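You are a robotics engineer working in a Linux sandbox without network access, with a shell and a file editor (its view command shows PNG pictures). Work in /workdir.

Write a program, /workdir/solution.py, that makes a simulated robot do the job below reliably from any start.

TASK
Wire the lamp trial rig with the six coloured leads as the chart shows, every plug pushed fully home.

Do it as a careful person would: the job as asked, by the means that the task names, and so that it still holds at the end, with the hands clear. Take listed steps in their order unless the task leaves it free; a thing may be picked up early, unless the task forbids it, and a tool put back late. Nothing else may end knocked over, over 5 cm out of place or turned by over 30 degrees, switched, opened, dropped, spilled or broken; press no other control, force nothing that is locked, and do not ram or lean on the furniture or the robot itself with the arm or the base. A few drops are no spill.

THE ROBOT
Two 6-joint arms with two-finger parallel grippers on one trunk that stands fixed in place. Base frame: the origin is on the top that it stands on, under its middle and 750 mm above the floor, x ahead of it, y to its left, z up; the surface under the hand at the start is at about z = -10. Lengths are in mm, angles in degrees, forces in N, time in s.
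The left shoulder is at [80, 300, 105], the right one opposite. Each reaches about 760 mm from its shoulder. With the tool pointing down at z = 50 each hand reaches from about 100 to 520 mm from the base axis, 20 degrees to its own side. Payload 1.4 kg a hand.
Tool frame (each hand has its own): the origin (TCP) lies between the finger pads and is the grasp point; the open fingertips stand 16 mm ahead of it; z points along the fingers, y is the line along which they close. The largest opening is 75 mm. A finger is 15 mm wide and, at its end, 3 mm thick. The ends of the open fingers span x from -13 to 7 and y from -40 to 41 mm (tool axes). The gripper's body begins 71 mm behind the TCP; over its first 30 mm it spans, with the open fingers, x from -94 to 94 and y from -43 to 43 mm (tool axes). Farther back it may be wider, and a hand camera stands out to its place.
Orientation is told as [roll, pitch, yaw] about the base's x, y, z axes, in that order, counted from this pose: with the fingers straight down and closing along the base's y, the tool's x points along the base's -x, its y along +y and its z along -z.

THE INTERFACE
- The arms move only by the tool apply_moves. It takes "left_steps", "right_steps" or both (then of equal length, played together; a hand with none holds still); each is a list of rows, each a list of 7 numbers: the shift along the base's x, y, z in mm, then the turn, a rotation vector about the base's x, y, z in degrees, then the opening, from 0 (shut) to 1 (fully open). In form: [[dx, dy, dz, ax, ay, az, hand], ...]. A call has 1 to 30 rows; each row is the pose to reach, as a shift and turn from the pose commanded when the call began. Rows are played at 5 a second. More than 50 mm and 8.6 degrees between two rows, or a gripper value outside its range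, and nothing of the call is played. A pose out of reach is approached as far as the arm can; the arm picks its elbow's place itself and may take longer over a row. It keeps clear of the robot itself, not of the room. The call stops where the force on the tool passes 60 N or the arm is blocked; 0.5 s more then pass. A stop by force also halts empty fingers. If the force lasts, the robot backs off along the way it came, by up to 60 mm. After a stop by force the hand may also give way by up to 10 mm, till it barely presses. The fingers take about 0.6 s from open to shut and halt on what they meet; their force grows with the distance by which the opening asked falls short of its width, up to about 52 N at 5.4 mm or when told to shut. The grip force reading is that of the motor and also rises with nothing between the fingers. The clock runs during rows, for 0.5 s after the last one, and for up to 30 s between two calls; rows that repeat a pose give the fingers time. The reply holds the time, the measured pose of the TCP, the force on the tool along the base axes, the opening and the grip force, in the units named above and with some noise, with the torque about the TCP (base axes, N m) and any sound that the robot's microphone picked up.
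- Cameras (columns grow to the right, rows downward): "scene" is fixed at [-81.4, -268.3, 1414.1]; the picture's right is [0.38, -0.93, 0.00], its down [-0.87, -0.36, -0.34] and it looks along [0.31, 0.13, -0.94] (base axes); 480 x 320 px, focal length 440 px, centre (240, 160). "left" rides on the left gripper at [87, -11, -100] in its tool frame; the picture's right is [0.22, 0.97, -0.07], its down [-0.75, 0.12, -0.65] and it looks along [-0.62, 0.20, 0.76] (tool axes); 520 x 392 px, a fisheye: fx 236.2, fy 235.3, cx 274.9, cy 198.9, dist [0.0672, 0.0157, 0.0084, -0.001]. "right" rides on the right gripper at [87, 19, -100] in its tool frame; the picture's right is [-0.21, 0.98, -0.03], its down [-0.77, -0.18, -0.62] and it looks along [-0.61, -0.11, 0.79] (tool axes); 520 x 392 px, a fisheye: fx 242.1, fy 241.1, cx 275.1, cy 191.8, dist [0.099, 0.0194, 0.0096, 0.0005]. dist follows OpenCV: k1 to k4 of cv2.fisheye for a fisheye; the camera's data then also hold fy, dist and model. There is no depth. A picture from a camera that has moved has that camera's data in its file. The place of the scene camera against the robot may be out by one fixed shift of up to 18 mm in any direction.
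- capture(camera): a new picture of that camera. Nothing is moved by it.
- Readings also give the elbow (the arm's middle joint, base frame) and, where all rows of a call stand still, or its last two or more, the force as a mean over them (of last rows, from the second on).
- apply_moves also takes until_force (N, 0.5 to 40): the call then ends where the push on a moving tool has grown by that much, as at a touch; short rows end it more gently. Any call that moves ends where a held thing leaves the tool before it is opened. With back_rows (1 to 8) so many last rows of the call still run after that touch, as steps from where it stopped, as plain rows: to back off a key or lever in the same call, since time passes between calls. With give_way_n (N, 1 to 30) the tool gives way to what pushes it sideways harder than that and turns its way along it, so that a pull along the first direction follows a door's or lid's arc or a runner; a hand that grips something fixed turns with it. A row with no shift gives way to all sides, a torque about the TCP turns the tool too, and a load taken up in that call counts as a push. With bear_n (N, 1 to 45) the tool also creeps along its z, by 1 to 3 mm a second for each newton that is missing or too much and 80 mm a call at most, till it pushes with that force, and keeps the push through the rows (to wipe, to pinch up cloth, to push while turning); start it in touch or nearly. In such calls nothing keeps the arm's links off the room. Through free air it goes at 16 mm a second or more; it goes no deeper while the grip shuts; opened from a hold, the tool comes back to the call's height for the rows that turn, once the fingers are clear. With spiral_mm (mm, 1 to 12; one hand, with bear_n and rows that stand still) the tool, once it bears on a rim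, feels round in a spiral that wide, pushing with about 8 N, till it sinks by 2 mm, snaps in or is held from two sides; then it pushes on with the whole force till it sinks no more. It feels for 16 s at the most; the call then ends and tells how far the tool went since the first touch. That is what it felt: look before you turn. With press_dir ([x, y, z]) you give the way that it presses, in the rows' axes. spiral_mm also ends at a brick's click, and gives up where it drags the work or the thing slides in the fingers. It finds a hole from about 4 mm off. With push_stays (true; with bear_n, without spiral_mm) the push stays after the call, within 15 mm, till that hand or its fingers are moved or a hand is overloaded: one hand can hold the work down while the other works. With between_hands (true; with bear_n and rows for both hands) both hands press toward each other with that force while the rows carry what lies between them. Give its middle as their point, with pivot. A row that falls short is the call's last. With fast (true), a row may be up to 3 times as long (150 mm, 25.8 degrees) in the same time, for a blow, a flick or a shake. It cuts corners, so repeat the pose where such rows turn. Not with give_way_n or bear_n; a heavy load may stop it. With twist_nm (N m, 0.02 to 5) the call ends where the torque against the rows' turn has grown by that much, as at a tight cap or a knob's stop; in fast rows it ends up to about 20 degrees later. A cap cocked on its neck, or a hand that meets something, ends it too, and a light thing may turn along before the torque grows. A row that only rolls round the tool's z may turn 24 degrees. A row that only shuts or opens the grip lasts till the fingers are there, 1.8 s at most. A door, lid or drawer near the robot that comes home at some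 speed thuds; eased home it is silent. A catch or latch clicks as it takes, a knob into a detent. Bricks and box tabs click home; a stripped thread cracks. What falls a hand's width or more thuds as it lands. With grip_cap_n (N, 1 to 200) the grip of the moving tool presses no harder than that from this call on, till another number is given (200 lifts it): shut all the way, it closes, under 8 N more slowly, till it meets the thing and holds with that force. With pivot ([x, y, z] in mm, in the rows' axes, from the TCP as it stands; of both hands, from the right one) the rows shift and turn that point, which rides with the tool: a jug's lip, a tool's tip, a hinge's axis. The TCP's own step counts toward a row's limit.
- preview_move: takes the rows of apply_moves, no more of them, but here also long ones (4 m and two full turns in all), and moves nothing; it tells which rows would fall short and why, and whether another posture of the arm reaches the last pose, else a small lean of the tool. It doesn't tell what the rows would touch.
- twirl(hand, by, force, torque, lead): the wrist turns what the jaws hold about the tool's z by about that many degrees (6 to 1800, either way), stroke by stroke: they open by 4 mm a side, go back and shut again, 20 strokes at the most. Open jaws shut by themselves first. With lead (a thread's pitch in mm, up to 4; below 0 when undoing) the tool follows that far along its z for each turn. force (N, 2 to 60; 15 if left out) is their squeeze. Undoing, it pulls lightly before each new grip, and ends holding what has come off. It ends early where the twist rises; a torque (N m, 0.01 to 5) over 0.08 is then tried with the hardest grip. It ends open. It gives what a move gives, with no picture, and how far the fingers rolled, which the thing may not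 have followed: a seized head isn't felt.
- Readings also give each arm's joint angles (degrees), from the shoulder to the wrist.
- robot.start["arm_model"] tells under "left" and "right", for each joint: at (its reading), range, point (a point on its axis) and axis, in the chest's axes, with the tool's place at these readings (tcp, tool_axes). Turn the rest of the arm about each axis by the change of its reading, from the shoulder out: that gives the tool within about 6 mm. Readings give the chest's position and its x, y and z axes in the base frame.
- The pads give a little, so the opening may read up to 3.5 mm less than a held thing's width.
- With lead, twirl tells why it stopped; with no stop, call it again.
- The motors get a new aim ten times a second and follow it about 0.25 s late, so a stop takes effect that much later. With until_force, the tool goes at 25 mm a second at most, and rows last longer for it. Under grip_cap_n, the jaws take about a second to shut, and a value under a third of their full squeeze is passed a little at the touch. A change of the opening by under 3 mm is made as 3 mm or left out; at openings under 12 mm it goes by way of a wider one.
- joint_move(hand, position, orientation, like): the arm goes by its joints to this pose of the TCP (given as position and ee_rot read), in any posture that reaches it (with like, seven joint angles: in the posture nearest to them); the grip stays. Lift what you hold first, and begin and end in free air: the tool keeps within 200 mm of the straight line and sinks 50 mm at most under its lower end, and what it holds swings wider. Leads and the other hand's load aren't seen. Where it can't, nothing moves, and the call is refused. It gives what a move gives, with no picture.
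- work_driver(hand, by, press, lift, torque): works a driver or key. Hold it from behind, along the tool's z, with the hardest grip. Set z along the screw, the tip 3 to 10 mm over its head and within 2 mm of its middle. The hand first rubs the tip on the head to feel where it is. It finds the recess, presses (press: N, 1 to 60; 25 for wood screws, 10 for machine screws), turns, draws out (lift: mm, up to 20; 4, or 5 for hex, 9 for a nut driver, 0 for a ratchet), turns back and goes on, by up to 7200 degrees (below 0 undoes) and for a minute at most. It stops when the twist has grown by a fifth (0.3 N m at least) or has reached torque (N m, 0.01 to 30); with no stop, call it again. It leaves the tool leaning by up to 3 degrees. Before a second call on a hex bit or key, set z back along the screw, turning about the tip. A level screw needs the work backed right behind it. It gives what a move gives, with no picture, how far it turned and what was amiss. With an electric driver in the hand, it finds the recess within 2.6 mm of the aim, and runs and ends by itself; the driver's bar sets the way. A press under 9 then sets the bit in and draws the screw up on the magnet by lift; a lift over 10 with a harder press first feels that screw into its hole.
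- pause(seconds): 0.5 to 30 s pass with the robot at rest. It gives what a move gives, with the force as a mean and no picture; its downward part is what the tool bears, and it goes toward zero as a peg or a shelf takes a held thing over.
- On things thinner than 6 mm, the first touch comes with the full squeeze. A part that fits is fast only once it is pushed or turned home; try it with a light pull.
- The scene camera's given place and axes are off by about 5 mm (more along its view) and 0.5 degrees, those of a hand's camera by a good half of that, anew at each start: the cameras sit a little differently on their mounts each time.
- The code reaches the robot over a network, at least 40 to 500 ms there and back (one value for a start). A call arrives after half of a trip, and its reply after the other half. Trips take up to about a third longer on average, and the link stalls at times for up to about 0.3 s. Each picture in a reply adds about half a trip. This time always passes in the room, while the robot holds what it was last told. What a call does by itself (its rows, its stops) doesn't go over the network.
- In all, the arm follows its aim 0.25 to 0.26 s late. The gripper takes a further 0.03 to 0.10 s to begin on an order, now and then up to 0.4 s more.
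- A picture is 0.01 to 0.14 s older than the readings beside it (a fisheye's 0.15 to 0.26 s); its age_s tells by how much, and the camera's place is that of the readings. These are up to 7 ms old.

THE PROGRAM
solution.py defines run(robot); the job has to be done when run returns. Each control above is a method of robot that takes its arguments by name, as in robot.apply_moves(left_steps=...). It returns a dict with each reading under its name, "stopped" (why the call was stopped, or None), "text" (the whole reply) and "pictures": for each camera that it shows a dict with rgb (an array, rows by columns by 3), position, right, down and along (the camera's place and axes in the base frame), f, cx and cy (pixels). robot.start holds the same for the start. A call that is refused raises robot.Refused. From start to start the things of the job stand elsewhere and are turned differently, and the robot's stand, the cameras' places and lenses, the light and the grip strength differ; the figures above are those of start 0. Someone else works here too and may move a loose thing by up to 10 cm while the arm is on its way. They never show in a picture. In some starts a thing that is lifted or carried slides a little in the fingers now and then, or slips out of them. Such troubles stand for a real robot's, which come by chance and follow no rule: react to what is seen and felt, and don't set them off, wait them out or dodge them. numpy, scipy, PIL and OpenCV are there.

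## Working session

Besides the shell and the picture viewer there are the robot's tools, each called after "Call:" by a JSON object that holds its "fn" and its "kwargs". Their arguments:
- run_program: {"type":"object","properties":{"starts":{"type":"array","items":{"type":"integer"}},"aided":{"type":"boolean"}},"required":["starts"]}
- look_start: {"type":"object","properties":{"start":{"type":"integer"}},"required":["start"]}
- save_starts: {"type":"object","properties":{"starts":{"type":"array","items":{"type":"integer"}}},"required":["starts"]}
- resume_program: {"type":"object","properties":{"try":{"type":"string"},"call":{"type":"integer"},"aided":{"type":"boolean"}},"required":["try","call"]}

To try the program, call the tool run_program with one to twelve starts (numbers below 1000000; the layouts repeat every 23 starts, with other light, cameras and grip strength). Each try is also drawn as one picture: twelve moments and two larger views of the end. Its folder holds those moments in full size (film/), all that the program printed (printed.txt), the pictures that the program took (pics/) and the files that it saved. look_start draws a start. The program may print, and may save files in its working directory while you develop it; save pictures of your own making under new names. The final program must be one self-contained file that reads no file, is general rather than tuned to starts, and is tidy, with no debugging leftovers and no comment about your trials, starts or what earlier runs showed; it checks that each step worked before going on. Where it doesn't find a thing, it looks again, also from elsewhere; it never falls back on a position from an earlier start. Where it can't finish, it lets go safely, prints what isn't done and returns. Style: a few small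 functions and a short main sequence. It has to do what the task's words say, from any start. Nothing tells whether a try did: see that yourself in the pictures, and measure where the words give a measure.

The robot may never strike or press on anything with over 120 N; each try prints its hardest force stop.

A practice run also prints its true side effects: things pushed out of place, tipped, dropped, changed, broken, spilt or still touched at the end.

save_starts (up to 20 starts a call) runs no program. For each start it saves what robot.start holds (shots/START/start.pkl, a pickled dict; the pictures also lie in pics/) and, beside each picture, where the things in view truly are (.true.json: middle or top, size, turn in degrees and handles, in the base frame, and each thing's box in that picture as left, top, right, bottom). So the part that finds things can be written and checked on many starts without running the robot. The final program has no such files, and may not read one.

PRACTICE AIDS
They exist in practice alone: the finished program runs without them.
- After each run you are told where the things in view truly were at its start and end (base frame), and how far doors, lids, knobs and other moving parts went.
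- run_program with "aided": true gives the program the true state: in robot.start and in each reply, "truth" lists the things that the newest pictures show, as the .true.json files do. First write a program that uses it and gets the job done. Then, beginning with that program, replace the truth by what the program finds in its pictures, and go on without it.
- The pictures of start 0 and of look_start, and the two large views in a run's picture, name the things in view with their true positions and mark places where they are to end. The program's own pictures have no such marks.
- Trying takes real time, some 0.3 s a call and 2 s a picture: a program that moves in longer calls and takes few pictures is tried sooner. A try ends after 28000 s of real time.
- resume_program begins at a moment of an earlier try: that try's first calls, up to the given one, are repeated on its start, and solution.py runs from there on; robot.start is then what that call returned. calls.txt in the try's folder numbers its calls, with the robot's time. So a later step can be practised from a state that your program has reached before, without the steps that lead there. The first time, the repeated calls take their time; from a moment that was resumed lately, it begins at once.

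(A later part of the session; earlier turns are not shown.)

```bash
cd /workdir; cat src/a_geometry.py src/b_rig.py
```

```text
"""Wires the lamp trial rig. Lengths are in mm, angles in degrees; poses are 4 x 4 matrices."""
import itertools
import math
from collections import namedtuple
from contextlib import suppress

import cv2
import numpy as np
from scipy.cluster.hierarchy import fclusterdata
from scipy.interpolate import interp1d
from scipy.optimize import least_squares
from scipy.spatial.distance import cdist
from scipy.spatial.transform import Rotation

# ---------------------------------------------------------------- geometry

X, Y, Z = np.eye(3)


def frame(position=(0, 0, 0), axes=np.eye(3)):
    pose = np.eye(4)
    pose[:3, :3], pose[:3, 3] = axes, position
    return pose


def turn(axis, angle):
    """The pose that turns about x (0), y (1) or z (2)."""
    i, j = (axis + 1) % 3, (axis + 2) % 3
    pose = np.eye(4)
    pose[i, i] = pose[j, j] = math.cos(math.radians(angle))
    pose[j, i] = math.sin(math.radians(angle))
    pose[i, j] = -pose[j, i]
    return pose


def nudge(six):
    return frame(six[:3]) @ turn(2, six[5]) @ turn(1, six[4]) @ turn(0, six[3])


def apply(pose, points):
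    return np.asarray(points) @ pose[:3, :3].T + pose[:3, 3]


inv = np.linalg.inv


def length(vectors):
    return np.sqrt(np.einsum("...i,...i", vectors, vectors))


def unit(vectors):
    return vectors / (length(vectors)[..., None] + 1e-9)


def heading(vector):
    return math.degrees(math.atan2(vector[1], vector[0]))


def level(headings):
    angles = np.radians(headings)
    return np.stack([np.cos(angles), np.sin(angles), 0 * angles], -1)


def grid(*axes):
    return np.stack(np.meshgrid(*axes, indexing="ij"), -1)


def box(pose, low, high, rounding=0):
    """A box, grown to all sides by rounding."""
    return inv(pose @ frame(np.add(low, high) / 2)), np.subtract(high, low) / 2, rounding


def box_distance(boxes, points):
    """From each point to the nearest box; below 0 inside."""
    beyond = np.array([abs(apply(into, points)) - half for into, half, _ in boxes])
    distances = length(np.maximum(beyond, 0)) + np.minimum(beyond.max(-1), 0)
    return (distances.T - [rounding for _, _, rounding in boxes]).T.min(0)


def ball_gap(these, those):
    return (cdist(these[:, :3], those[:, :3]) - these[:, 3:] - those[:, 3]).min()


class View:
    """A picture together with the pose of the camera that took it."""

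    def __init__(self, picture):
        self.rgb = picture["rgb"]
        axes = np.array([picture[key] for key in ("right", "down", "along")]).T
        self.pose = frame(picture["position"], Rotation.from_matrix(axes).as_matrix())
        self.focal = np.array([picture["f"], picture.get("fy", picture["f"])])
        self.centre = np.array([picture["cx"], picture["cy"]]) - 0.5
        self.fisheye = picture.get("dist") if picture.get("model") == "fisheye" else None

    def pixels(self, points):
        local = apply(inv(self.pose), points)
        off_axis = length(local[..., :2]) + 1e-9
        angle = np.minimum(np.arctan2(off_axis, local[..., 2]), 1.5)
        if self.fisheye is None:
            radius = np.tan(angle)
        else:
            radius = angle * np.polyval([*self.fisheye[::-1], 1], angle ** 2)
        return self.centre + self.focal * local[..., :2] * (radius / off_axis)[..., None]

    def sample(self, image, points):
        """The image's values at a 2-d array of points in the room; 0 outside the picture."""
        return cv2.remap(image, self.pixels(points).astype(np.float32), None, cv2.INTER_LINEAR)


# ---------------------------------------------------------------- the arms' build

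# Joints: base yaw, shoulder, elbow, wrist pitch, wrist yaw, roll; all counted as on the right arm.
FEET = {"left": np.array([60., 300, 0]), "right": np.array([60., -300, 0])}
UPPER_ARM, FOREARM, WRIST, HAND = (0, 0, 264), (245, 0, 60), (74, 0, 0), (44, 0, 166.3)
SHOULDER = (20, 0, 105)


def links(joints):
    """Poses of shoulder, elbow, wrist pitch joint, wrist centre and tool, from the arm's foot."""
    shoulder = turn(2, joints[0]) @ frame(SHOULDER)
    elbow = shoulder @ turn(1, joints[1]) @ frame(UPPER_ARM)
    pitch = elbow @ turn(1, joints[2] - 90) @ frame(FOREARM)
    wrist = pitch @ turn(1, joints[3]) @ frame(WRIST)
    tool = wrist @ turn(2, joints[4]) @ turn(0, joints[5]) @ turn(1, 90) @ frame(HAND)
    return np.array([shoulder, elbow, pitch, wrist, tool])


def joints_for(tool):
    """The joint angles that put the tool at this pose from the arm's foot, or None."""
    x, y, z = tool[:3, 3] - tool[:3, :3] @ HAND
    yaw = heading((x, y))
    hand = turn(2, -yaw) @ tool @ turn(1, -90)
    pitch = math.atan2(-hand[2, 0], hand[0, 0])
    ahead = math.hypot(x, y) - SHOULDER[0] - WRIST[0] * math.cos(pitch)
    above = z - SHOULDER[2] + WRIST[0] * math.sin(pitch)
    upper, fore = UPPER_ARM[2], math.hypot(*FOREARM)
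    cosine = (ahead ** 2 + above ** 2 - upper ** 2 - fore ** 2) / (2 * upper * fore)
    if abs(cosine) > 1:
        return None
    bend = math.acos(cosine)
    shoulder = math.atan2(ahead, above) - math.atan2(fore * math.sin(bend), upper + fore * cosine)
    elbow = bend + math.atan2(FOREARM[2], FOREARM[0])
    return np.degrees([math.radians(yaw), shoulder, elbow, pitch + math.pi / 2 - shoulder - elbow,
                       math.asin(np.clip(hand[1, 0], -1, 1)), math.atan2(-hand[1, 2], hand[1, 1])])


def levers(joints, point):
    """How a point of the tool moves with each joint, in mm per radian."""
    shoulder, elbow, pitch, wrist, tool = links(joints)
    axes = [Z, shoulder[:3, 1], elbow[:3, 1], pitch[:3, 1], wrist[:3, 2], tool[:3, 2]]
    pivots = np.array([np.eye(4), shoulder, elbow, pitch, wrist, wrist])[:, :3, 3]
    return np.cross(axes, apply(tool, point) - pivots)


def hand_balls():
    """Balls (x, y, z, radius) that outline the fingers, the gripper's body and the camera."""
    balls = [(-44, 0, -130, 40), (-44, 0, -166, 42), (87, 12, -103, 22), (87, -12, -103, 22), (45, 0, -105, 20)]
    for z, front, side in ((11, -3, 14), (-8, -20, 20), (-29, -38, 28), (-44, -56, 36), (-60, -92, 30)):
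        balls += [(x, y, z, 3) for x in (4, front) for y in (-side, side)]
    balls += [(-44 + 44 * x, 38 * y, z, 6) for x, y, _ in level(np.arange(0, 360, 30)) for z in (-77, -100)]
    return np.array(balls)


HAND_BALLS = hand_balls()
LINK_RADII = [40, 36, 36, 36, 36, 44] + [40] * 6


def arm_balls(foot, joints):
    """Balls that outline upper arm, forearm and hand, in that order."""
    shoulder, elbow, pitch, _, tool = foot @ links(joints)
    centres = [np.linspace(shoulder[:3, 3], elbow[:3, 3], 6),
               np.linspace(apply(elbow, (60, 0, FOREARM[2])), pitch[:3, 3], 6), apply(tool, HAND_BALLS[:, :3])]
    return np.c_[np.vstack(centres), np.r_[LINK_RADII, HAND_BALLS[:, 3]]]


# ---------------------------------------------------------------- the rig

# The rig's axes: to the right along its front, into the sockets, up; from the middle of the sockets' row.
MODULES = {  # middle, width, depth, top, colour
    "SUPPLY": (-374.6, 85, 85, 77, (55, 95, 150)), "SURGE": (-264.7, 85, 60, 45, (180, 165, 45)),
    "DUSK": (-166.5, 63, 60, 45, (115, 120, 130)), "DRIVER": (-1.4, 214, 70, 45, (185, 185, 190)),
    "WARM": (190.8, 67, 85, 45, (185, 185, 185)), "COOL": (282.8, 67, 85, 45, (185, 185, 185)),
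    "AMBER": (374.8, 67, 85, 45, (185, 185, 185))}
SOCKETS = {"SUPPLY OUT": 0, "SURGE IN": -20, "SURGE OUT": 20, "DUSK OUT": 0,  # from the module's middle
           "DRIVER IN": -84, "DRIVER DIM": -44, "DRIVER 1": 2, "DRIVER 2": 42, "DRIVER 3": 82,
           "WARM IN": 0, "COOL IN": 0, "AMBER IN": 0}
CHART = {"brown": ("SUPPLY OUT", "SURGE IN"), "black": ("SURGE OUT", "DRIVER IN"),
         "purple": ("DUSK OUT", "DRIVER DIM"), "red": ("DRIVER 1", "COOL IN"),
         "yellow": ("DRIVER 2", "WARM IN"), "white": ("DRIVER 3", "AMBER IN")}
WORD_SIZES = {"OUT": (30.5, 10.5), "IN": (15.5, 13), "DIM": (29.5, 12.5), "1": (5.5, 13.5),
              "2": (9, 12), "3": (8.5, 11.5), "SUPPLY": (53, 10), "SURGE": (53, 10.5),
              "DUSK": (49.5, 12.5), "DRIVER": (53, 10), "WARM": (53, 12.5), "COOL": (52.5, 13),
              "AMBER": (53, 10.5)}
SOCKET_HEIGHT, PLATE = 35, 6.5
FINE = 0.5  # mm per pixel of a flattened view of the rig's front


def word_image(word):
    canvas = np.zeros((120, 100 * len(word)), np.uint8)
    cv2.putText(canvas, word, (15, 90), cv2.FONT_HERSHEY_SIMPLEX, 3, 255, 12)
    x, y, w, h = cv2.boundingRect(canvas)
    size = [round(side / FINE) for side in WORD_SIZES[word]]
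    return cv2.resize(canvas[y:y + h, x:x + w], size, interpolation=cv2.INTER_AREA) / 255


def front_marks():
    """Of each hole and word on the rig's front: its module's middle, its place from there, its look."""
    steps = np.arange(-4.5, 4.6, FINE)
    marks = [(module, (0, 0, 34.5), word_image(module)) for module in MODULES]
    for name, across in SOCKETS.items():
        module, word = name.split()
        marks += [(module, (across - 1.3 * (word == "1"), 0, 16.1), word_image(word))]
    marks = [(module, place, look if module == "SUPPLY" else -look) for module, place, look in marks]
    marks += [(name.split()[0], (across, 0, 0), -1. * (length(grid(steps, steps)) < 3.3)) for name, across in SOCKETS.items()]
    return [(MODULES[module][0] * X, np.array(place), cv2.GaussianBlur(np.pad(look, 5).astype(np.float32), (0, 0), 1.8))
            for module, place, look in marks]


MARKS = front_marks()


class Rig(namedtuple("Rig", "pose size")):
    """size: how large the modules are against their listed measures."""

    def points(self, middles, places):
        return apply(self.pose, middles + self.size * np.asarray(places))

    def socket(self, name):
        """The mouth of a socket, with the axes of a plug that points into it."""
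        return self.pose @ frame((MODULES[name.split()[0]][0] + self.size * SOCKETS[name]) * X) @ turn(2, 90)

    def bench(self):
        return self.pose[2, 3] - self.size * SOCKET_HEIGHT - PLATE

    def boxes(self):
        """The modules, the dusk sensor, the plate under them and the chart behind."""
        parts = [(middle, (-width / 2, 0, -50), (width / 2, depth, top)) for middle, width, depth, top, _ in MODULES.values()]
        parts += [(MODULES["DUSK"][0], (-18, 10, 0), (18, 50, 67)), (0, (-440, -10, -50), (440, 95, -SOCKET_HEIGHT))]
        return [box(self.pose @ frame(middle * X), *self.size * np.array(corners)) for middle, *corners in parts] + [
            box(self.pose @ frame(111 * Y) @ turn(0, -19), (-215, -3, -50), (245, 40, 440))]


def rig_at(x, y, z, yaw, size):
    return Rig(frame((x, y, z)) @ turn(2, yaw - 90), size)


def tints(rgb):
    """Brightness and two hues, on a scale on which a change of the light is only a shift."""
    mix = np.array([[.2, .2, .2], [1, 1, -2], [-2, 2, 0]], np.float32)
    return np.log(np.asarray(rgb, np.float32) + 15) @ mix.T


def colour_sketch():
    """Points on and around the rig, with their colours."""
    dots = []
    for middle, width, depth, top, colour in MODULES.values():
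        for across in middle + np.linspace(-.3, .3, 3) * width:
            dots += [((across, .25 * depth, top), colour), ((across, .75 * depth, top), colour),
                     ((across, 0, -12), colour)]
    dots += [((across, back, -SOCKET_HEIGHT), (45, 45, 45)) for across in (-320, -120, 123, 138, 237, 329)
             for back in (5, 25)]
    dots += [((across, back, -SOCKET_HEIGHT - PLATE), (95, 135, 130)) for across in range(-400, 401, 50)
             for back in (-30, -60)]
    dots += [((across, back, -SOCKET_HEIGHT - PLATE), (95, 135, 130)) for across in (-480, 480) for back in (-20, 20)]
    return np.array([place for place, _ in dots]), tints([colour for _, colour in dots])


def spot_rig(views):
    """A first guess of the rig's place, where its colours agree best with all the pictures."""
    places, wanted = colour_sketch()
    images = [np.dstack([cv2.GaussianBlur(tints(view.rgb), (0, 0), 1.5), np.ones(view.rgb.shape[:2], np.float32)])
              for view in views]

    def agreement(origins, yaw):
        points = origins[:, None] + apply(turn(2, yaw - 90), places)
        total = 0
        for view, image in zip(views, images):
            sampled = view.sample(image, points)
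            seen = sampled[..., 3:] > .99
            count = seen.sum(1, keepdims=True) + 1e-6
            found, sought = ((part - (part * seen).sum(1, keepdims=True) / count) * seen
                             for part in (sampled[..., :3], wanted))
            spread = np.sqrt(((found ** 2).sum((1, 2)) + 5) * ((sought ** 2).sum((1, 2)) + 5))
            total = total + (found * sought).sum((1, 2)) / spread * count.ravel()
        return total.max(), *origins[total.argmax()], yaw

    origins = grid(np.arange(150, 700, 15.), np.arange(-450, 450, 15.), [35]).reshape(-1, 3)
    _, x, y, z, yaw = max(agreement(origins, yaw) for yaw in range(-75, 76, 3))
    origins = grid(x + np.arange(-20, 21, 4), y + np.arange(-20, 21, 4), [z]).reshape(-1, 3)
    return rig_at(*max(agreement(origins, yaw + by) for by in range(-3, 4))[1:], 1)


def peak(scores):
    """The highest score and its place, between the pixels, from the middle of the array."""
    i, j = np.unravel_index(scores[1:-1, 1:-1].argmax(), np.subtract(scores.shape, 2))
    near = scores[i:i + 3, j:j + 3]
    if near.max() > near[1, 1]:
        return 0, np.zeros(2)
    between = [(line[0] - line[2]) / (2 * (line[0] - 2 * line[1] + line[2]) - 1e-9) for line in (near[:, 1], near[1])]
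    return near[1, 1], np.array([i + 1, j + 1]) + between - (np.array(scores.shape) - 1) / 2


def find_marks(view, rig, reach, marks=MARKS):
    """The marks seen within reach of where they are expected: module's middle, place, and ray from the camera."""
    grey = cv2.cvtColor(view.rgb, cv2.COLOR_RGB2GRAY).astype(np.float32)
    eye = apply(inv(rig.pose), view.pose[:3, 3])
    found = []
    for middle, place, look in marks:
        distance = length(eye - middle - place)
        if -eye[1] < distance * max(.35, distance / 560):
            continue
        rows, columns = (np.arange(n + round(2 * reach / FINE)) * FINE for n in look.shape)
        window = rig.points(middle, place + grid(rows.mean() - rows, [0], columns - columns.mean())[:, 0, :, ::-1])
        score, (down, right) = peak(cv2.matchTemplate(view.sample(grey, window), look, cv2.TM_CCOEFF_NORMED))
        if score > (0.88 if place[2] == 0 else 0.75):
            seen = rig.points(middle, place + FINE * np.array([right, 0, -down]))
            found.append((middle, place, unit(apply(inv(view.pose), seen))))
    return np.array(found).reshape(-1, 3, 3)


def find_names(view, rig, reach):
    """Of the marks only the modules' names, which can't be mistaken, sought at several depths."""
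    return np.vstack([find_marks(view, Rig(rig.pose @ frame(depth * Y), rig.size), reach, MARKS[:len(MODULES)])
                      for depth in np.linspace(-.6, .6, 5) * reach])
```

```bash
cd /workdir; cat src/c_plugs.py src/d_arm.py
```

```text
# ---------------------------------------------------------------- seeing plugs

# A plug's axes: toward its pin, to the left, up; from the middle of its body.
RADIUS, HALF_BODY, PIN = 6.5, 12.2, 9
TIP = frame((HALF_BODY + PIN) * X)
Plug = namedtuple("Plug", "colour pose score")
LEAD_TINTS = {"brown": (-.22, .92, -1.1), "black": (-.33, .11, -.35), "purple": (-.08, -.8, -1.1),  # against the bench
              "red": (-.28, 1.25, -2.3), "yellow": (0, 2.35, -.84), "white": (.33, .22, -.44)}
LIKELY, SURE = .58, .78  # scores of a plug
MAP_STEP = 2
BENCH_MAP = grid(np.arange(-200., 720, MAP_STEP), np.arange(-850., 850, MAP_STEP), [0])[:, :, 0]


def apart(plug, other):
    return length((plug.pose - other.pose)[:3, 3])


def on_map(image, points):
    cells = np.clip(((points - BENCH_MAP[0, 0])[..., :2] / MAP_STEP).round(), 0, np.subtract(image.shape, 1)).astype(int)
    return image[cells[..., 0], cells[..., 1]]


def outline(grow):
    """Points round a plug's body as it is seen: along it, beside it, toward the end's visible rim."""
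    radius, half = RADIUS + grow, HALF_BODY + grow
    arc = np.radians([20, 45, 70, 90, 110, 135, 160])
    front = np.c_[np.full(7, half), radius * np.cos(arc), radius * np.sin(arc)]
    sides = grid(np.linspace(-10, 10, 4), [-radius, radius], [0]).reshape(-1, 3)
    return np.vstack([front, -front[[0, 1, 5, 6]], sides])


def sample_plugs(view, image, centres, axes, points):
    """The image's values at such points, for many guesses of a plug."""
    sight = centres - view.pose[:3, 3]
    beside = unit(np.cross(axes, sight))
    rim = np.cross(axes, beside) * np.sign((axes * sight).sum(-1, keepdims=True))
    return view.sample(image, centres[:, None] + points @ np.stack([axes, beside, rim], 1))


def fit_lying_plug(view, image, colour, ground, centre):
    """The pose, near centre and at its height, at which a plug of this colour best explains the image."""
    likeness = 1 / (1 + ((length(image - colour) + .02) / (length(image - ground) + .02)) ** 4)
    parts = [(np.outer([-18, -22, -26, -30, -34], X), .3), (np.outer([20, 25, 29, 33], X), -.3),
             (outline(-4), .4), (outline(-1.2), .6), (outline(1.2), -.6), (outline(3.5), -.4)]
    points = np.vstack([part for part, _ in parts])
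    weights = np.concatenate([np.full(len(part), weight / len(part) / 1.3) for part, weight in parts])
    best = np.array([[*centre, 0]])
    for shifts, turns, kept in ((np.arange(-14, 15, 2), np.arange(-180, 180, 15), 16),
                                (np.arange(-2, 2.1, 1), np.arange(-8, 9, 4), 3),
                                (np.arange(-.6, .7, .3), np.arange(-2, 3), 1)):
        guesses = (best[:, None] + grid(shifts, shifts, [0], turns).reshape(-1, 4)).reshape(-1, 4)
        values = sample_plugs(view, likeness, guesses[:, :3], level(guesses[:, 3]), points)
        scores = values @ weights - .18 * values[:, -8:].reshape(-1, 4, 2).mean(1).max(1)  # neither side goes on
        best = guesses[np.argsort(-scores)[:kept]]
    return frame(best[0, :3]) @ turn(2, best[0, 3]), scores.max()


def sample_outline(view, image, pose, grow):
    return sample_plugs(view, image, pose[None, :3, 3], pose[None, :3, 0], outline(grow))[0]


def colour_name(contrast):
    miss, name = min((length(contrast - strength * np.array(tint)), name)
                     for name, tint in LEAD_TINTS.items() for strength in np.arange(.65, 1.3, .05))
    return name if miss < .5 * length(contrast) > .13 else None


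def see_held(views, tip):
    """The pose of the held plug's tip in the tool's axes, by the edges of its body's two ends."""
    images = [cv2.GaussianBlur(tints(view.rgb) * np.float32([2, .5, .5]), (0, 0), .6) for view in views]
    body, radius = tip @ inv(TIP), views[-1].opening / 2 + .3
    ups = np.arange(-10, 10.1, .25)
    shifts = grid([0], np.arange(-1.5, 1.6, .25), ups)[0]

    def edge(end, angles):
        inner, outer = (shifts.reshape(-1, 1, 3) + end * X + level(angles)[:, ::-1] * (radius + by) for by in (-.5, .5))
        steps = [view.sample(image, apply(view.tool @ body, inner)) - view.sample(image, apply(view.tool @ body, outer))
                 for view, image in zip(views, images)]
        return (length(steps) / (length(steps) + .15)).mean((0, 2)).reshape(shifts.shape[:2])

    rear, front = edge(-HALF_BODY, range(0, 360, 12)), edge(HALF_BODY, range(-50, 51, 10))
    scores = rear[:, :, None] + .5 * front[:, None] - .001 * ups[:, None] ** 2 - .015 * abs(ups[:, None] - ups)
    side, low, high = np.unravel_index(scores.argmax(), scores.shape)
    pitch = heading((2 * HALF_BODY, ups[low] - ups[high]))
    return body @ frame((shifts[side, low] + shifts[side, high]) / 2) @ turn(1, pitch) @ TIP


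def gripper_mask(view):
    """255 where the picture shows the room, 0 where it shows the camera's own gripper or nothing."""
    mask = np.where(cv2.blur(view.rgb, (9, 9)).max(-1) > 8, 255, 0).astype(np.uint8)
    half = view.opening / 2
    finger = np.array([(7, half, 16), (7, half + 4, 16), (7, half + 14, -20), (7, half + 27, -50),
                       (7, half + 27, -70), (7, half, -70), (-58, half, -42)])
    body = (level(range(0, 360, 15)) * 55 + [[[-44, 0, -62]], [[-44, 0, -150]]]).reshape(-1, 3)
    for part in (finger, finger * (1, -1, 1), body):
        cv2.fillConvexPoly(mask, cv2.convexHull(view.pixels(apply(view.tool, part)).astype(np.int32)), 0)
    return mask


def in_sight(view, plane, boxes):
    """Which points of the bench's map the picture shows, near enough and with nothing before them."""
    eye, height = view.pose[:3, 3], plane[0, 0, 2]
    seen = view.sample(gripper_mask(view), plane)
    for into, half, rounding in boxes:
        corners = apply(inv(into), grid(*np.outer(half + rounding, (-1, 1))).reshape(-1, 3))
        corners[:, 2] = np.maximum(corners[:, 2], height)
        stretch = (eye[2] - height) / np.maximum(eye[2] - corners[:, 2:], 10)
        shadow = ((eye + (corners - eye) * stretch) - plane[0, 0])[:, 1::-1] / MAP_STEP
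        cv2.fillConvexPoly(seen, cv2.convexHull(shadow.astype(np.int32)), 0)
    return (seen > 250) & (length(plane - eye) < min(2.6 * (eye[2] - height), 380))


def strength_of(colour, contrast):
    """How strongly a lead's colour shows at each point of a map of contrasts."""
    return np.maximum(3 * contrast @ unit(np.array(LEAD_TINTS[colour])) - 2 * length(contrast), 0)


def blobs(contrast):
    """Cells of the map at which something thick has the colour of a lead."""
    cells = []
    for colour in LEAD_TINTS:
        thick = cv2.GaussianBlur(cv2.erode(strength_of(colour, contrast), None), (0, 0), 2.5)
        cells += [cell for cell in np.argwhere((thick == cv2.dilate(thick, np.ones((9, 9)))) & (thick > .1))
                  if all(length(cell - other) > 3 for other in cells)]
    return cells


def find_lead(contrast, colour):
    """Poses, at the map's height, along the stretches of a lead that lie free."""
    strengths = {name: cv2.GaussianBlur(strength_of(name, contrast), (0, 0), .8) for name in LEAD_TINTS}
    image = strengths[colour] / length(LEAD_TINTS[colour])
    spots, headings = BENCH_MAP[image > .25][::3], range(0, 180, 15)
    strips = spots[:, None, None, None] + [apply(turn(2, angle), grid(range(-16, 17, 4), [-8, 0, 8], [0])[:, :, 0])
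                                           for angle in headings]
    values = on_map(image, strips)
    scores = (values[..., 1] - values[..., ::2].max(-1)).min(-1)
    poses = [frame(spots[i]) @ turn(2, headings[j]) for i, j in enumerate(scores.argmax(1)) if scores[i, j] > .2
             and max(strengths, key=lambda name: on_map(strengths[name], strips[i, j, :, 1]).sum()) == colour]
    if len(poses) < 4:
        return []
    groups = fclusterdata([pose[:3, 3] for pose in poses], 60, "distance")
    return np.array(poses)[groups == np.bincount(groups).argmax()]


def find_plugs(view, plane, seen):
    """The plugs that lie on the bench, and a map of contrasts to the bare bench."""
    image, flat = tints(view.rgb), cv2.medianBlur(view.sample(view.rgb, plane), 3)
    around = cv2.blur(flat * (1. * seen[..., None]), (45, 45)) / (cv2.blur(1. * seen, (45, 45))[..., None] + 1e-6)
    flat[~seen] = around[~seen]
    bench = tints(cv2.medianBlur(flat, 41))
    contrast = (tints(flat) - bench) * seen[..., None]
    plugs = []
    for i, j in blobs(contrast):
        colour = tints(np.median(flat[max(i - 2, 0):i + 3, max(j - 2, 0):j + 3], (0, 1)))
        pose, _ = fit_lying_plug(view, image, colour, bench[i, j], plane[i, j])
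        colour, shadow = (np.median(sample_outline(view, image, pose, grow), 0) for grow in (-4, 2.5))
        name = colour_name(colour - bench[i, j])
        if name and np.mean(sample_outline(view, gripper_mask(view), pose, 2.5) > 0) > .85:
            plugs.append(Plug(name, *fit_lying_plug(view, image, colour, shadow, pose[:3, 3])))
    return [plug for plug in plugs if plug.score > LIKELY and on_map(seen, plug.pose[:3, 3])], contrast


# ---------------------------------------------------------------- moving an arm

LOWEST, HIGHEST = np.array([[-143, -80, 22, -85, -85, -115], [143, 110, 168, 85, 85, 115]])
STIFFNESS = np.radians([80, 80, 80, 10, 10, 10]) * 1000  # N mm per degree
HAND_WEIGHT_AT = (-30, 0, -105)
FULL_OPENING = 75
# Spread of: joint zeros, camera mount, foot pose, sag per metre of lever, play.
ERROR_SPREAD = np.array([[2, 2, 2, 2, 2, 2], [3, 3, 3, .3, .3, .3], [3, 3, 3, 1, 1, .1],
                         [.1, 1, 1, 5, 5, 5], [.2, .05, .05, .1, .1, .1]])


class Trouble(Exception):
    """A step did not work out."""


def loads(joints):
    """The lever of the hand's weight on each joint, in metres."""
    return levers(joints, HAND_WEIGHT_AT)[:, 2] / 1000


def friction(joints):
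    """How far each joint comes to rest short of its aim."""
    return (.25, .1, .4, .7, .7, .55) + abs(loads(joints)) * (0, 2.4, 1.4, 0, 0, 0)


def rows_needed(path, shift, angle):
    """For each step of a path of joint angles, if the tool goes by this shift or angle in a row."""
    tools = np.array([links(joints)[-1] for joints in path])
    steps = inv(tools[:-1]) @ tools[1:]
    turns = np.degrees(Rotation.from_matrix(steps[:, :3, :3]).magnitude())
    return np.max([length(steps[:, :3, 3]) / shift, turns / angle, abs(np.diff(path, axis=0)).max(1) / (1.5 * angle)], 0)


class Arm:
    """Joint angles are those of the motors; poses are where the tool truly is."""

    def __init__(self, robot, name):
        self.robot, self.name, self.reply = robot, name, robot.start
        self.errors = np.zeros_like(ERROR_SPREAD)
        self.mount = inv(self.read_pose()) @ View(robot.start["pictures"][name]).pose
        self.joints = self.aim = joints_for(frame(-FEET[name]) @ self.read_pose())
        self.play = np.zeros(6)
        self.opening = FULL_OPENING
        self.aim_is_known = False
        self.heard = ""
        self.tip = None  # pose of the held plug's tip in the tool's axes
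        self.taken_at = None  # pose of the tool when it took what it holds
        self.parked = np.array([40 * np.sign(FEET[name][1]), -25, 125, 65, 0, 0])

    def call(self, control, **arguments):
        try:
            return getattr(self.robot, control)(**arguments)
        except self.robot.Refused as refusal:
            raise Trouble(f"{control} was refused: {refusal}") from refusal

    def reading(self, key):
        return np.array(self.reply[f"{self.name}_{key}"])

    def read_pose(self):
        return nudge([*self.reading("position"), *self.reading("ee_rot")]) @ turn(1, 180)

    def note(self, read_pose):
        joints = joints_for(frame(-FEET[self.name]) @ read_pose)
        self.play = np.clip(self.play + (joints - self.joints) / .15, -1, 1)
        self.joints = joints

    def foot(self):
        return frame(FEET[self.name]) @ nudge(self.errors[2])

    def bias(self, joints):
        return self.errors[0] + self.errors[3] * loads(joints)

    def pose_at(self, joints, play=0):
        return self.foot() @ links(joints + self.bias(joints) + self.errors[4] * play)[-1]

    def pose(self):
        return self.pose_at(self.joints, self.play)

    def balls(self, joints):
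        balls = arm_balls(self.foot(), joints + self.errors[0])
        if self.tip is None:
            return balls
        return np.vstack([balls, [*(self.pose_at(joints) @ self.tip)[:3, 3], RADIUS]])

    def solve(self, pose, margin=0):
        """The joint angles for a pose, or None if it is out of reach."""
        joints = joints_for(inv(self.foot()) @ pose)
        if joints is None:
            return None
        joints = joints - self.bias(joints)
        return joints if np.all((LOWEST + margin < joints) & (joints < HIGHEST - margin)) else None

    def reach(self, pose):
        joints = self.solve(pose, margin=-4)
        if joints is None:
            raise Trouble(f"the {self.name} arm can't reach")
        return joints

    def place_view(self, view):
        view.tool = self.pose_at(view.joints, view.play)
        view.pose = view.tool @ self.mount @ nudge(self.errors[1])
        return view

    def look(self):
        view = View(self.call("capture", camera=self.name)["pictures"][self.name])
        self.note(view.pose @ inv(self.mount))
        view.arm, view.joints, view.play, view.opening = self, self.joints, self.play, self.reading("width")
        return self.place_view(view)

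    def rows(self, aims):
        start, tools = links(self.aim)[-1], np.array([links(aim)[-1] for aim in aims])
        turns = Rotation.from_matrix(tools[:, :3, :3] @ start[:3, :3].T).as_rotvec(degrees=True)
        for before, after in zip(turns, turns[1:]):
            if length(after - before) > 180:  # past half a turn
                after -= 360 * unit(after)
        openings = np.full(len(aims), self.opening / FULL_OPENING)
        return {f"{self.name}_steps": np.c_[tools[:, :3, 3] - start[:3, 3], turns, openings].tolist()}

    def may_take(self, joints):
        """Whether the robot, which keeps clear of its own body, allows this posture."""
        text = self.call("preview_move", **self.rows(np.linspace(self.aim, joints, 10)[1:]))["text"]
        return not ("9 (row" in text and "body" in text)

    def play_aims(self, aims, pace=1):
        """Gives the motors these joint angles as their aims, one for each row; long steps take more rows."""
        corners = np.array([self.aim, *np.clip(aims, LOWEST - 2.5, HIGHEST + 2.5)])
        aims = np.vstack([np.linspace(start, end, int(rows / pace) + 2)[1:] for start, end, rows
                          in zip(corners, corners[1:], rows_needed(corners, 45, 8))])
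        for part in np.split(aims, range(30, len(aims), 30)):
            self.reply = self.call("apply_moves", **self.rows(part), fast=pace > 1)
            self.note(self.read_pose())
            self.aim = part[-1]
            self.heard += str(self.reply.get("heard", ""))
            if self.reply["stopped"] or "out of reach" in self.reply["text"]:
                self.aim, self.aim_is_known = self.joints, False
                raise Trouble(f"the {self.name} arm stopped: {self.reply['stopped'] or 'out of reach'}")

    def follow(self, path, rest=3):
        """Goes along a list of joint angles, aiming beyond each by what the friction takes."""
        aims, last, ways = [], self.joints, np.clip((self.aim - self.joints) / friction(self.joints), -1, 1)
        for joints in path:
            moving = abs(joints - last) > .1
            ways, last = np.where(moving, np.sign(joints - last), ways), np.where(moving, joints, last)
            aims.append(joints + ways * (friction(joints) - self.errors[4]))
        self.play_aims(aims + aims[-1:] * rest)

    def arc(self, goal, bulge, step):
        """A path to these joint angles whose middle lies by bulge beside the straight way, or None."""
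        between = (self.joints + goal) / 2
        ends = self.pose()[:3, 3], self.pose_at(goal)[:3, 3]
        via = sum(ends) / 2 + bulge
        middle = self.solve(frame(via, self.pose_at(between)[:3, :3]), margin=-3)
        if middle is None:
            return None
        shares = np.linspace(0, 1, 21)[:, None]
        path = self.joints + shares * (goal - self.joints) + 4 * shares * (1 - shares) * (middle - between)
        path = np.clip(path, LOWEST - 2.5, HIGHEST + 2.5)
        rows = np.r_[0, np.cumsum(rows_needed(path, step, 6))]
        return interp1d(rows, path, axis=0)(np.linspace(0, rows[-1], int(rows[-1]) + 2)[1:])

    def slide(self, pose, step=15, rest=3):
        """A short straight move."""
        goal = self.reach(pose)
        path = self.arc(goal, 0, step)
        self.follow(np.linspace(self.joints, goal, 12) if path is None else path, rest)

    def run_up(self, pose, way):
        """Backs off, then comes along this way to a pose with every joint on the move, so that none sticks."""
        goal = self.reach(pose)
        stroke = goal - self.reach(frame(-way) @ pose)
        stroke = np.sign(stroke) * np.maximum(abs(stroke), .8)
        self.follow([self.joints - .7 * stroke] * 2 + [goal - stroke, *np.linspace(goal - stroke, goal, 7)], rest=2)

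    def push(self, rest, force):
        """Pushes for a moment with the held plug's tip, then aims at rest again."""
        self.play_aims([rest + levers(self.joints, self.tip[:3, 3]) @ force / STIFFNESS] * 3 + [rest] * 3, pace=2)

    def grip(self, opening):
        self.opening = opening
        self.play_aims([self.aim] * 3)

    def renew_aim(self):
        """Rows count from the last aim; a move by joints to where the arm stands makes that known."""
        tool = frame(FEET[self.name]) @ links(self.joints)[-1] @ turn(1, 180)
        angles = Rotation.from_matrix(tool[:3, :3]).as_euler("xyz", degrees=True)
        self.reply = self.call("joint_move", hand=self.name, position=tool[:3, 3].tolist(), orientation=angles.tolist())
        self.aim, self.aim_is_known = self.joints, True
        self.note(self.read_pose())
```

```bash
cd /workdir; cat src/e_cell.py src/f_plan.py
```

```text
# ---------------------------------------------------------------- the work place

FLOOR = 25  # height over the bench that is left to the leads
OPEN = 27  # opening of the fingers around a plug
STAND = [box(frame(), -20 * Z, 32 * Z, 54), box(frame(), 0 * Z, 95 * Z, 32), box(frame(), -40 * X, 1400 * Z, 18)]
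STAND += [box(frame(foot), (-44, -110, -20), (44, 110, 3)) for foot in FEET.values()]
STAND += [box(frame(foot), 0 * Z, 70 * Z, 33) for foot in FEET.values()]


class Cell:
    """The two arms, the rig, and what is known to be in its sockets."""

    def __init__(self, robot):
        self.arms = [Arm(robot, name) for name in FEET]
        self.filled, self.hints, self.views = set(), {}, []
        self.plugs, self.clutter, self.contrast = [], np.full(BENCH_MAP.shape[:2], .2), 0 * BENCH_MAP
        self.margin = 30  # that the arms keep from everything on their way
        self.snap_force = 30  # by which a pin that is on its hole has begun to sink
        self.random = np.random.default_rng(0)
        self.rig = spot_rig([View(picture) for picture in robot.start["pictures"].values()])

    def note_bench(self, view):
        """Renews the list of loose plugs and the map of clutter; tells which points were seen well."""
        plane = BENCH_MAP + (self.rig.bench() + RADIUS) * Z
        seen = in_sight(view, plane, self.obstacles())
        well_seen = cv2.erode(seen.astype(np.uint8), np.ones((19, 19))) > 0
        if well_seen.any():
            found, contrast = find_plugs(view, plane, seen)
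            self.contrast[seen], self.clutter[seen] = contrast[seen], length(contrast[seen]) > .25
            earlier = [plug for plug in self.plugs
                       if not on_map(well_seen, plug.pose[:3, 3]) or any(apart(plug, new) < 6 for new in found)]
            self.plugs = []
            for plug in sorted(found + earlier, key=lambda plug: -plug.score):
                if all(apart(plug, kept) > (22 if plug.colour == kept.colour else 10) for kept in self.plugs):
                    self.plugs.append(plug)
        return well_seen

    def obstacles(self):
        return self.rig.boxes() + STAND + [box(self.rig.socket(name), -34 * X, 0 * X, 8) for name in self.filled]

    def other(self, arm):
        return self.arms[1 - self.arms.index(arm)]

    def clearance(self, arm, path, floor=FLOOR):
        """The gap between the arm and everything else, for each posture of a path."""
        balls = np.array([arm.balls(joints) for joints in path])
        centres, radii = balls[:, 3:, :3], balls[:, 3:, 3]
        fixed = box_distance(self.obstacles(), centres)
        other = self.other(arm).balls(self.other(arm).parked)
        return np.minimum((np.minimum(fixed, centres[..., 2] - self.rig.bench() - floor) - radii).min(1),
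                          [min(ball_gap(each, other) - 35, ball_gap(each[len(LINK_RADII):], each[:6])) for each in balls])

    def fits(self, arm, pose, gap, floor=FLOOR):
        """The joint angles for a pose at which the arm keeps clear, or None."""
        joints = arm.solve(pose)
        return joints if joints is not None and self.clearance(arm, [joints], floor) >= gap else None

    def route(self, arm, goal, step):
        """The least bent way that keeps the margin, or gains it soon if it starts or ends closer."""
        first, last = self.clearance(arm, [arm.joints, goal]) - 2
        tried = []
        for size in np.linspace(0, 200, 150):
            path = arm.arc(goal, size * unit(self.random.normal(size=3) + Z / 2), step)
            if path is not None:
                gain = 3 * np.arange(len(path))
                wanted = np.minimum(np.minimum(first + gain, last + gain[::-1]), self.margin)
                tried.append(((wanted - self.clearance(arm, path)).max(), size, path))
                if tried[-1][0] <= 0:
                    break
        if not tried or min(tried)[0] > self.margin / 2:
            raise Trouble(f"no free way for the {arm.name} arm")
        return min(tried)[2]

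    def travel(self, arm, goal, step=35, rest=3):
        """Only one arm is out at a time."""
        if goal is not arm.parked:
            self.park(self.other(arm))
        arm.follow(self.route(arm, goal, step), rest)
        if not arm.aim_is_known:
            with suppress(Trouble):
                arm.renew_aim()

    def park(self, arm):
        if abs(arm.joints - arm.parked).max() > 5:
            self.travel(arm, arm.parked, rest=0)


# ---------------------------------------------------------------- measuring the rig and the arms

def softened(misses, scale):
    """Residuals in which those far beyond scale count for little."""
    size = length(misses)[:, None] / scale + 1e-9
    return (misses / scale * np.sqrt(np.log1p(size ** 2)) / size).ravel()


def mark_misses(view, rig, marks):
    return (unit(apply(inv(view.pose), rig.points(marks[:, 0], marks[:, 1]))) - marks[:, 2]) * view.focal[0]


def viewpoints(cell, arm, count):
    """Postures, as unlike as can be, from which the arm's camera sees the rig's front."""
    found = []
    for _ in range(3000):
        across, back, up, swing, tilt = cell.random.uniform((-450, -240, 30, -95, -10), (450, -70, 120, 95, 40))
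        pose = cell.rig.pose @ frame((across, back, up)) @ turn(2, 90 + swing) @ turn(1, 180 - tilt)
        if len(found) < 150 and abs(across - 1.5 * swing) < 430 and length(pose[:2, 3] - FEET[arm.name][:2]) < 500:
            joints = cell.fits(arm, pose, gap=35)
            found += [] if joints is None else [joints]
    chosen = found[:1]
    while len(chosen) < min(count, len(found)):
        chosen.append(found[cdist(found, chosen).min(1).argmax()])
    return sorted(chosen, key=lambda joints: joints[5] - joints[0])


def fit_errors(cell, tolerance):
    """Finds the rig's place and size and the arms' errors that best explain the marks in all views."""
    spread = np.r_[50, 50, 15, 5, .04, ERROR_SPREAD.ravel(), ERROR_SPREAD.ravel()]
    expected = np.r_[cell.rig.pose[:3, 3], heading(cell.rig.pose[:, 1]), 1, np.zeros(2 * ERROR_SPREAD.size)]

    def residuals(numbers):
        cell.rig = rig_at(*numbers[:5])
        for arm, errors in zip(cell.arms, numbers[5:].reshape(2, -1, 6)):
            arm.errors = errors.copy()
        misses = np.vstack([mark_misses(view.arm.place_view(view), cell.rig, view.marks) for view in cell.views])
        return np.r_[softened(misses, tolerance), (numbers - expected) / spread]

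    start = np.r_[expected[:4], cell.rig.size, np.ravel([arm.errors for arm in cell.arms])]
    residuals(least_squares(residuals, start, x_scale=spread, max_nfev=7).x)


def recognise_rig(cell):
    """Fits ever more closely; tells how many marks in a view lie just where the fit puts them, for the worse arm."""
    for arm in cell.arms:
        arm.errors = np.zeros_like(ERROR_SPREAD)
    for reach, tolerance in ((70, 25), (30, 10), (15, 4), (8, 2), (5, 1)):
        for view in cell.views:
            view.marks = (find_names if reach > 20 else find_marks)(view.arm.place_view(view), cell.rig, reach)
        fit_errors(cell, tolerance)
    return min(np.mean([np.sum(length(mark_misses(view, cell.rig, view.marks)) < 2)
                        for view in cell.views if view.arm is arm]) for arm in cell.arms)


def calibrate(cell):
    """Looks at the rig's front from many postures of each arm, and again if too little was recognised."""
    for enough in (5, 4, 3):
        for arm in cell.arms:
            arm.opening = OPEN
            for joints in viewpoints(cell, arm, 12):
                with suppress(Trouble):
                    cell.travel(arm, joints)
                    cell.views.append(arm.look())
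        if recognise_rig(cell) > enough:
            cell.margin = 15
            for view in cell.views:
                cell.note_bench(view)
            return
    raise Trouble("the rig was not recognised")


def open_holes(cell, marks):
    """The sockets whose holes are among these marks."""
    points = cell.rig.points(marks[:, 0], marks[:, 1])
    return {name for name in SOCKETS if np.any(length(points - cell.rig.socket(name)[:3, 3]) < 1)}


def check_sockets(cell):
    """Looks again from where the empty sockets were seen; one whose hole still shows is not filled."""
    unchecked = {name for view in cell.views for name in open_holes(cell, view.marks)}
    while unchecked:
        view = max(cell.views, key=lambda view: len(open_holes(cell, view.marks) & unchecked))
        unchecked -= open_holes(cell, view.marks)
        cell.travel(view.arm, view.joints)
        cell.filled -= open_holes(cell, find_marks(view.arm.look(), cell.rig, 5))


def see_socket(cell, view, name):
    """Where a socket is against the hand, by the marks around it."""
    marks = find_marks(view, cell.rig, 12)

    def rig(six):
        return Rig(view.tool @ nudge(six) @ inv(view.tool) @ cell.rig.pose, cell.rig.size)

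    def residuals(six):
        return np.r_[softened(mark_misses(view, rig(six), marks), .7), six / (4, 4, 4, .5, .5, .5)]

    return rig(least_squares(residuals, np.zeros(6)).x).socket(name)


# ---------------------------------------------------------------- choosing how to take a plug

HOVER = frame(60 * Z)
ONTO_BENCH = frame(-6 * Z)
STAND_OFF = frame((-20, 0, 28))
# grip: the tool's pose in the plug's axes; lean: the hand's turn about the plug as it is pushed in.
Grasp = namedtuple("Grasp", "arm grip lean", defaults=[0])


def grip_pose(tilt, back=0, flip=0):
    """The fingertips at the plug's underside, back mm behind its middle, the hand tilted back by tilt."""
    underside = frame((-back, 0, -RADIUS)) @ turn(2, flip)
    return underside @ turn(1, 180 - tilt) @ frame((-1 - 5 * np.sign(tilt), 0, -15))


PLUGGING_GRIPS = [grip_pose(tilt, back=7) for tilt in (36, 40)]
MOVING_GRIPS = [grip_pose(tilt, flip=flip) for tilt in (0, 20, -20, 35, -35) for flip in (0, 180)]


def taking_posture(cell, grasp, pose, ask=False):
    """The joint angles with which a plug that lies at this pose is gripped, or None; ask: also ask the robot."""
    if all(cell.fits(grasp.arm, lift @ pose @ grasp.grip, gap, floor) is not None
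           for lift, gap, floor in ((frame(), 3, -8), (HOVER, 6, FLOOR))):
        joints = grasp.arm.solve(ONTO_BENCH @ pose @ grasp.grip)
        return None if ask and joints is not None and not grasp.arm.may_take(joints) else joints


def plugging_pose(cell, grasp, socket, place):
    """The tool's pose with the plug's tip at this place before the socket."""
    return cell.rig.socket(socket) @ place @ turn(0, grasp.lean) @ inv(TIP) @ grasp.grip


def plugging_grasps(cell, socket):
    """The most upright grasps with which a plug can be pushed into this socket, the nearer arm first."""
    def works(grasp):
        *poses, beyond = (plugging_pose(cell, grasp, socket, place)
                          for place in (frame(-24 * X), STAND_OFF, frame(PIN * X), frame((20, 0, 40))))
        postures = [cell.fits(grasp.arm, pose, gap=3) for pose in poses] + [grasp.arm.solve(beyond, margin=5)]
        return all(joints is not None for joints in postures) and grasp.arm.may_take(postures[0])

    arms = sorted(cell.arms, key=lambda arm: length(FEET[arm.name] - cell.rig.socket(socket)[:3, 3]))
    for leans in ([0], [-20, 20], [-40, 40], [-55, 55]):
        grasps = list(filter(works, itertools.starmap(Grasp, itertools.product(arms, PLUGGING_GRIPS, leans))))
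        if grasps:
            return grasps
    raise Trouble(f"{socket} is out of reach")


def moving_grasps(cell, pose):
    """The grasps with which something that lies at this pose can be taken, each with its posture."""
    grasps = itertools.starmap(Grasp, itertools.product(cell.arms, MOVING_GRIPS))
    postures = [(grasp, taking_posture(cell, grasp, pose, ask=True)) for grasp in grasps]
    return [(grasp, joints) for grasp, joints in postures if joints is not None]


def swing(cell, pose, side):
    """How far a plug is turned away from the rig, counted the way round that leaves its lead unlooped.

    side is 1 for the lead's left end and -1 for its right one."""
    return (heading(pose[:3, 0]) - heading(cell.rig.pose[:, 1]) - 90 * side + 180) % 360 - 180 + 90 * side


def turns_by(start, end, angle):
    """Whether the hand, between these postures, turns by that angle and not the other way round."""
    return start is not None and end is not None and abs((end - start) @ (1, 0, 0, 0, 0, -1) - angle) < 180


def carrying_grasp(cell, starts, place, angle):
    """The first of these grasps with which the hand can go on to this place, turning by angle, or None."""
    for grasp, start in starts:
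        end = taking_posture(cell, grasp, place)
        if turns_by(start, end, angle) and grasp.arm.may_take(end):
            return grasp


def in_bow(cell, colour, spots, spare=0):
    """Which spots lie between the rig and the bow that this lead makes once it is wired."""
    left, right = (cell.rig.socket(name)[:3, 3] for name in CHART[colour])
    local = (spots - (left + right) / 2) @ cell.rig.pose[:3, :2]
    return length(local / (length(right - left) / 2 + 20 + spare, 140 + spare)) < 1


def fenced_in(cell, spots):
    """Which spots lie behind a wired lead; a plug lifted from there would be threaded through it."""
    return sum(in_bow(cell, colour, spots) * (cell.filled >= set(ends)) * 1 for colour, ends in CHART.items()) > 0


def roomy(cell, spots):
    """Which spots lie in the open before the rig."""
    from_foot = np.min([length(spots - foot) for foot in FEET.values()], 0)
    before_rig = (apply(inv(cell.rig.pose), spots)[:, 1] < -70) & ~fenced_in(cell, spots)
    return before_rig & (160 < from_foot) & (from_foot < 500) & (length(spots) > 140) & (spots[:, 0] > 30)


def places_to_lay(cell, plug, socket, side, anchor):
    """Places for a plug and the turn to each; first those that are bare and bend its lead gently."""
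    start, mouth = plug.pose[:3, 3], cell.rig.socket(socket)[:3, 3]
    spots = start + cell.random.uniform((-300, -300, 0), (300, 300, 0), (4000, 3))
    swings = cell.random.uniform(-150, 150, len(spots))
    turns = swings - swing(cell, plug.pose, side)
    bent = apply(plug.pose, 140 * (np.sinc(turns / 360)[:, None] * level(turns / 2) - X))
    costs = length(spots - bent) + .6 * abs(turns) + 1500 * on_map(cv2.blur(cell.clutter, (35, 35)), spots)
    allowed = roomy(cell, spots)
    if anchor is not None:
        allowed &= length(spots - anchor) < max(length(start - anchor), length(mouth - anchor))
    return [(frame(spots[i], plug.pose[:3, :3]) @ turn(2, turns[i]), turns[i]) for i in np.argsort(costs) if allowed[i]]


def ways_to_plug(cell, plug, socket, side):
    for grasp in plugging_grasps(cell, socket):
        start = taking_posture(cell, grasp, plug.pose)
        end = grasp.arm.solve(plugging_pose(cell, grasp, socket, STAND_OFF))
        if turns_by(start, end, -swing(cell, plug.pose, side)) and grasp.arm.may_take(start):
            yield plug_in, grasp, plug, socket


def ways_to_move(cell, plug, socket, side, anchor):
    """Ways to lay a plug where it can be taken to its socket, if possible even after it has swung back."""
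    def suits(place, spare, ask):
        swung = (place @ frame(-30 * X) @ turn(2, by) @ frame(30 * X) for by in (-spare, spare, 0))
        return all(any(taking_posture(cell, grasp, pose, ask) is not None for grasp in later) for pose in swung)

    starts, later = moving_grasps(cell, plug.pose), plugging_grasps(cell, socket)
    places = places_to_lay(cell, plug, socket, side, anchor) if starts else []
    for spare, (place, angle) in itertools.product((25, 5), places):
        grasp = suits(place, spare, ask=False) and carrying_grasp(cell, starts, place, angle)
        if grasp and suits(place, spare, ask=True):
            yield move_plug, grasp, plug, place


def ways_to_drag(cell, colour, plug, anchor):
    """Ways to draw a plug into the open by its lead; plug is None if it is hidden."""
    if plug:
        look_at(cell, apply(plug.pose, -90 * X))
    poses = [frame((cell.rig.bench() + RADIUS) * Z) @ pose for pose in find_lead(cell.contrast, colour)]
    if not poses:
        return
    start = cell.rig.pose[:3, 3] if anchor is None else anchor
    end = (plug.pose if plug else max(poses, key=lambda pose: length(pose[:3, 3] - start)))[:3, 3]
    poses = [pose for pose in poses if not fenced_in(cell, pose[:3, 3])]
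    for pose in sorted(poses, key=lambda pose: abs(length(pose[:3, 3] - end) - 70))[::4]:
        spots = pose[:3, 3] + cell.random.uniform((-200, -200, 0), (200, 200, 0), (400, 3))
        pulls = length(spots - end) - length(pose[:3, 3] - end)
        costs = length(spots - pose[:3, 3]) - .7 * pulls - 200 * roomy(cell, end + pulls[:, None] * unit(spots - end))
        allowed = (pulls > 70) & roomy(cell, spots)
        if anchor is not None:
            allowed &= length(spots - anchor) < max(length(pose[:3, 3] - anchor), 130)
        starts = moving_grasps(cell, pose) if allowed.any() else []
        for place in (frame(spots[i], pose[:3, :3]) for i in np.argsort(costs) if allowed[i]):
            grasp = carrying_grasp(cell, starts, place, 0)
            if grasp:
                yield drag_lead, grasp, pose, place
                break
```

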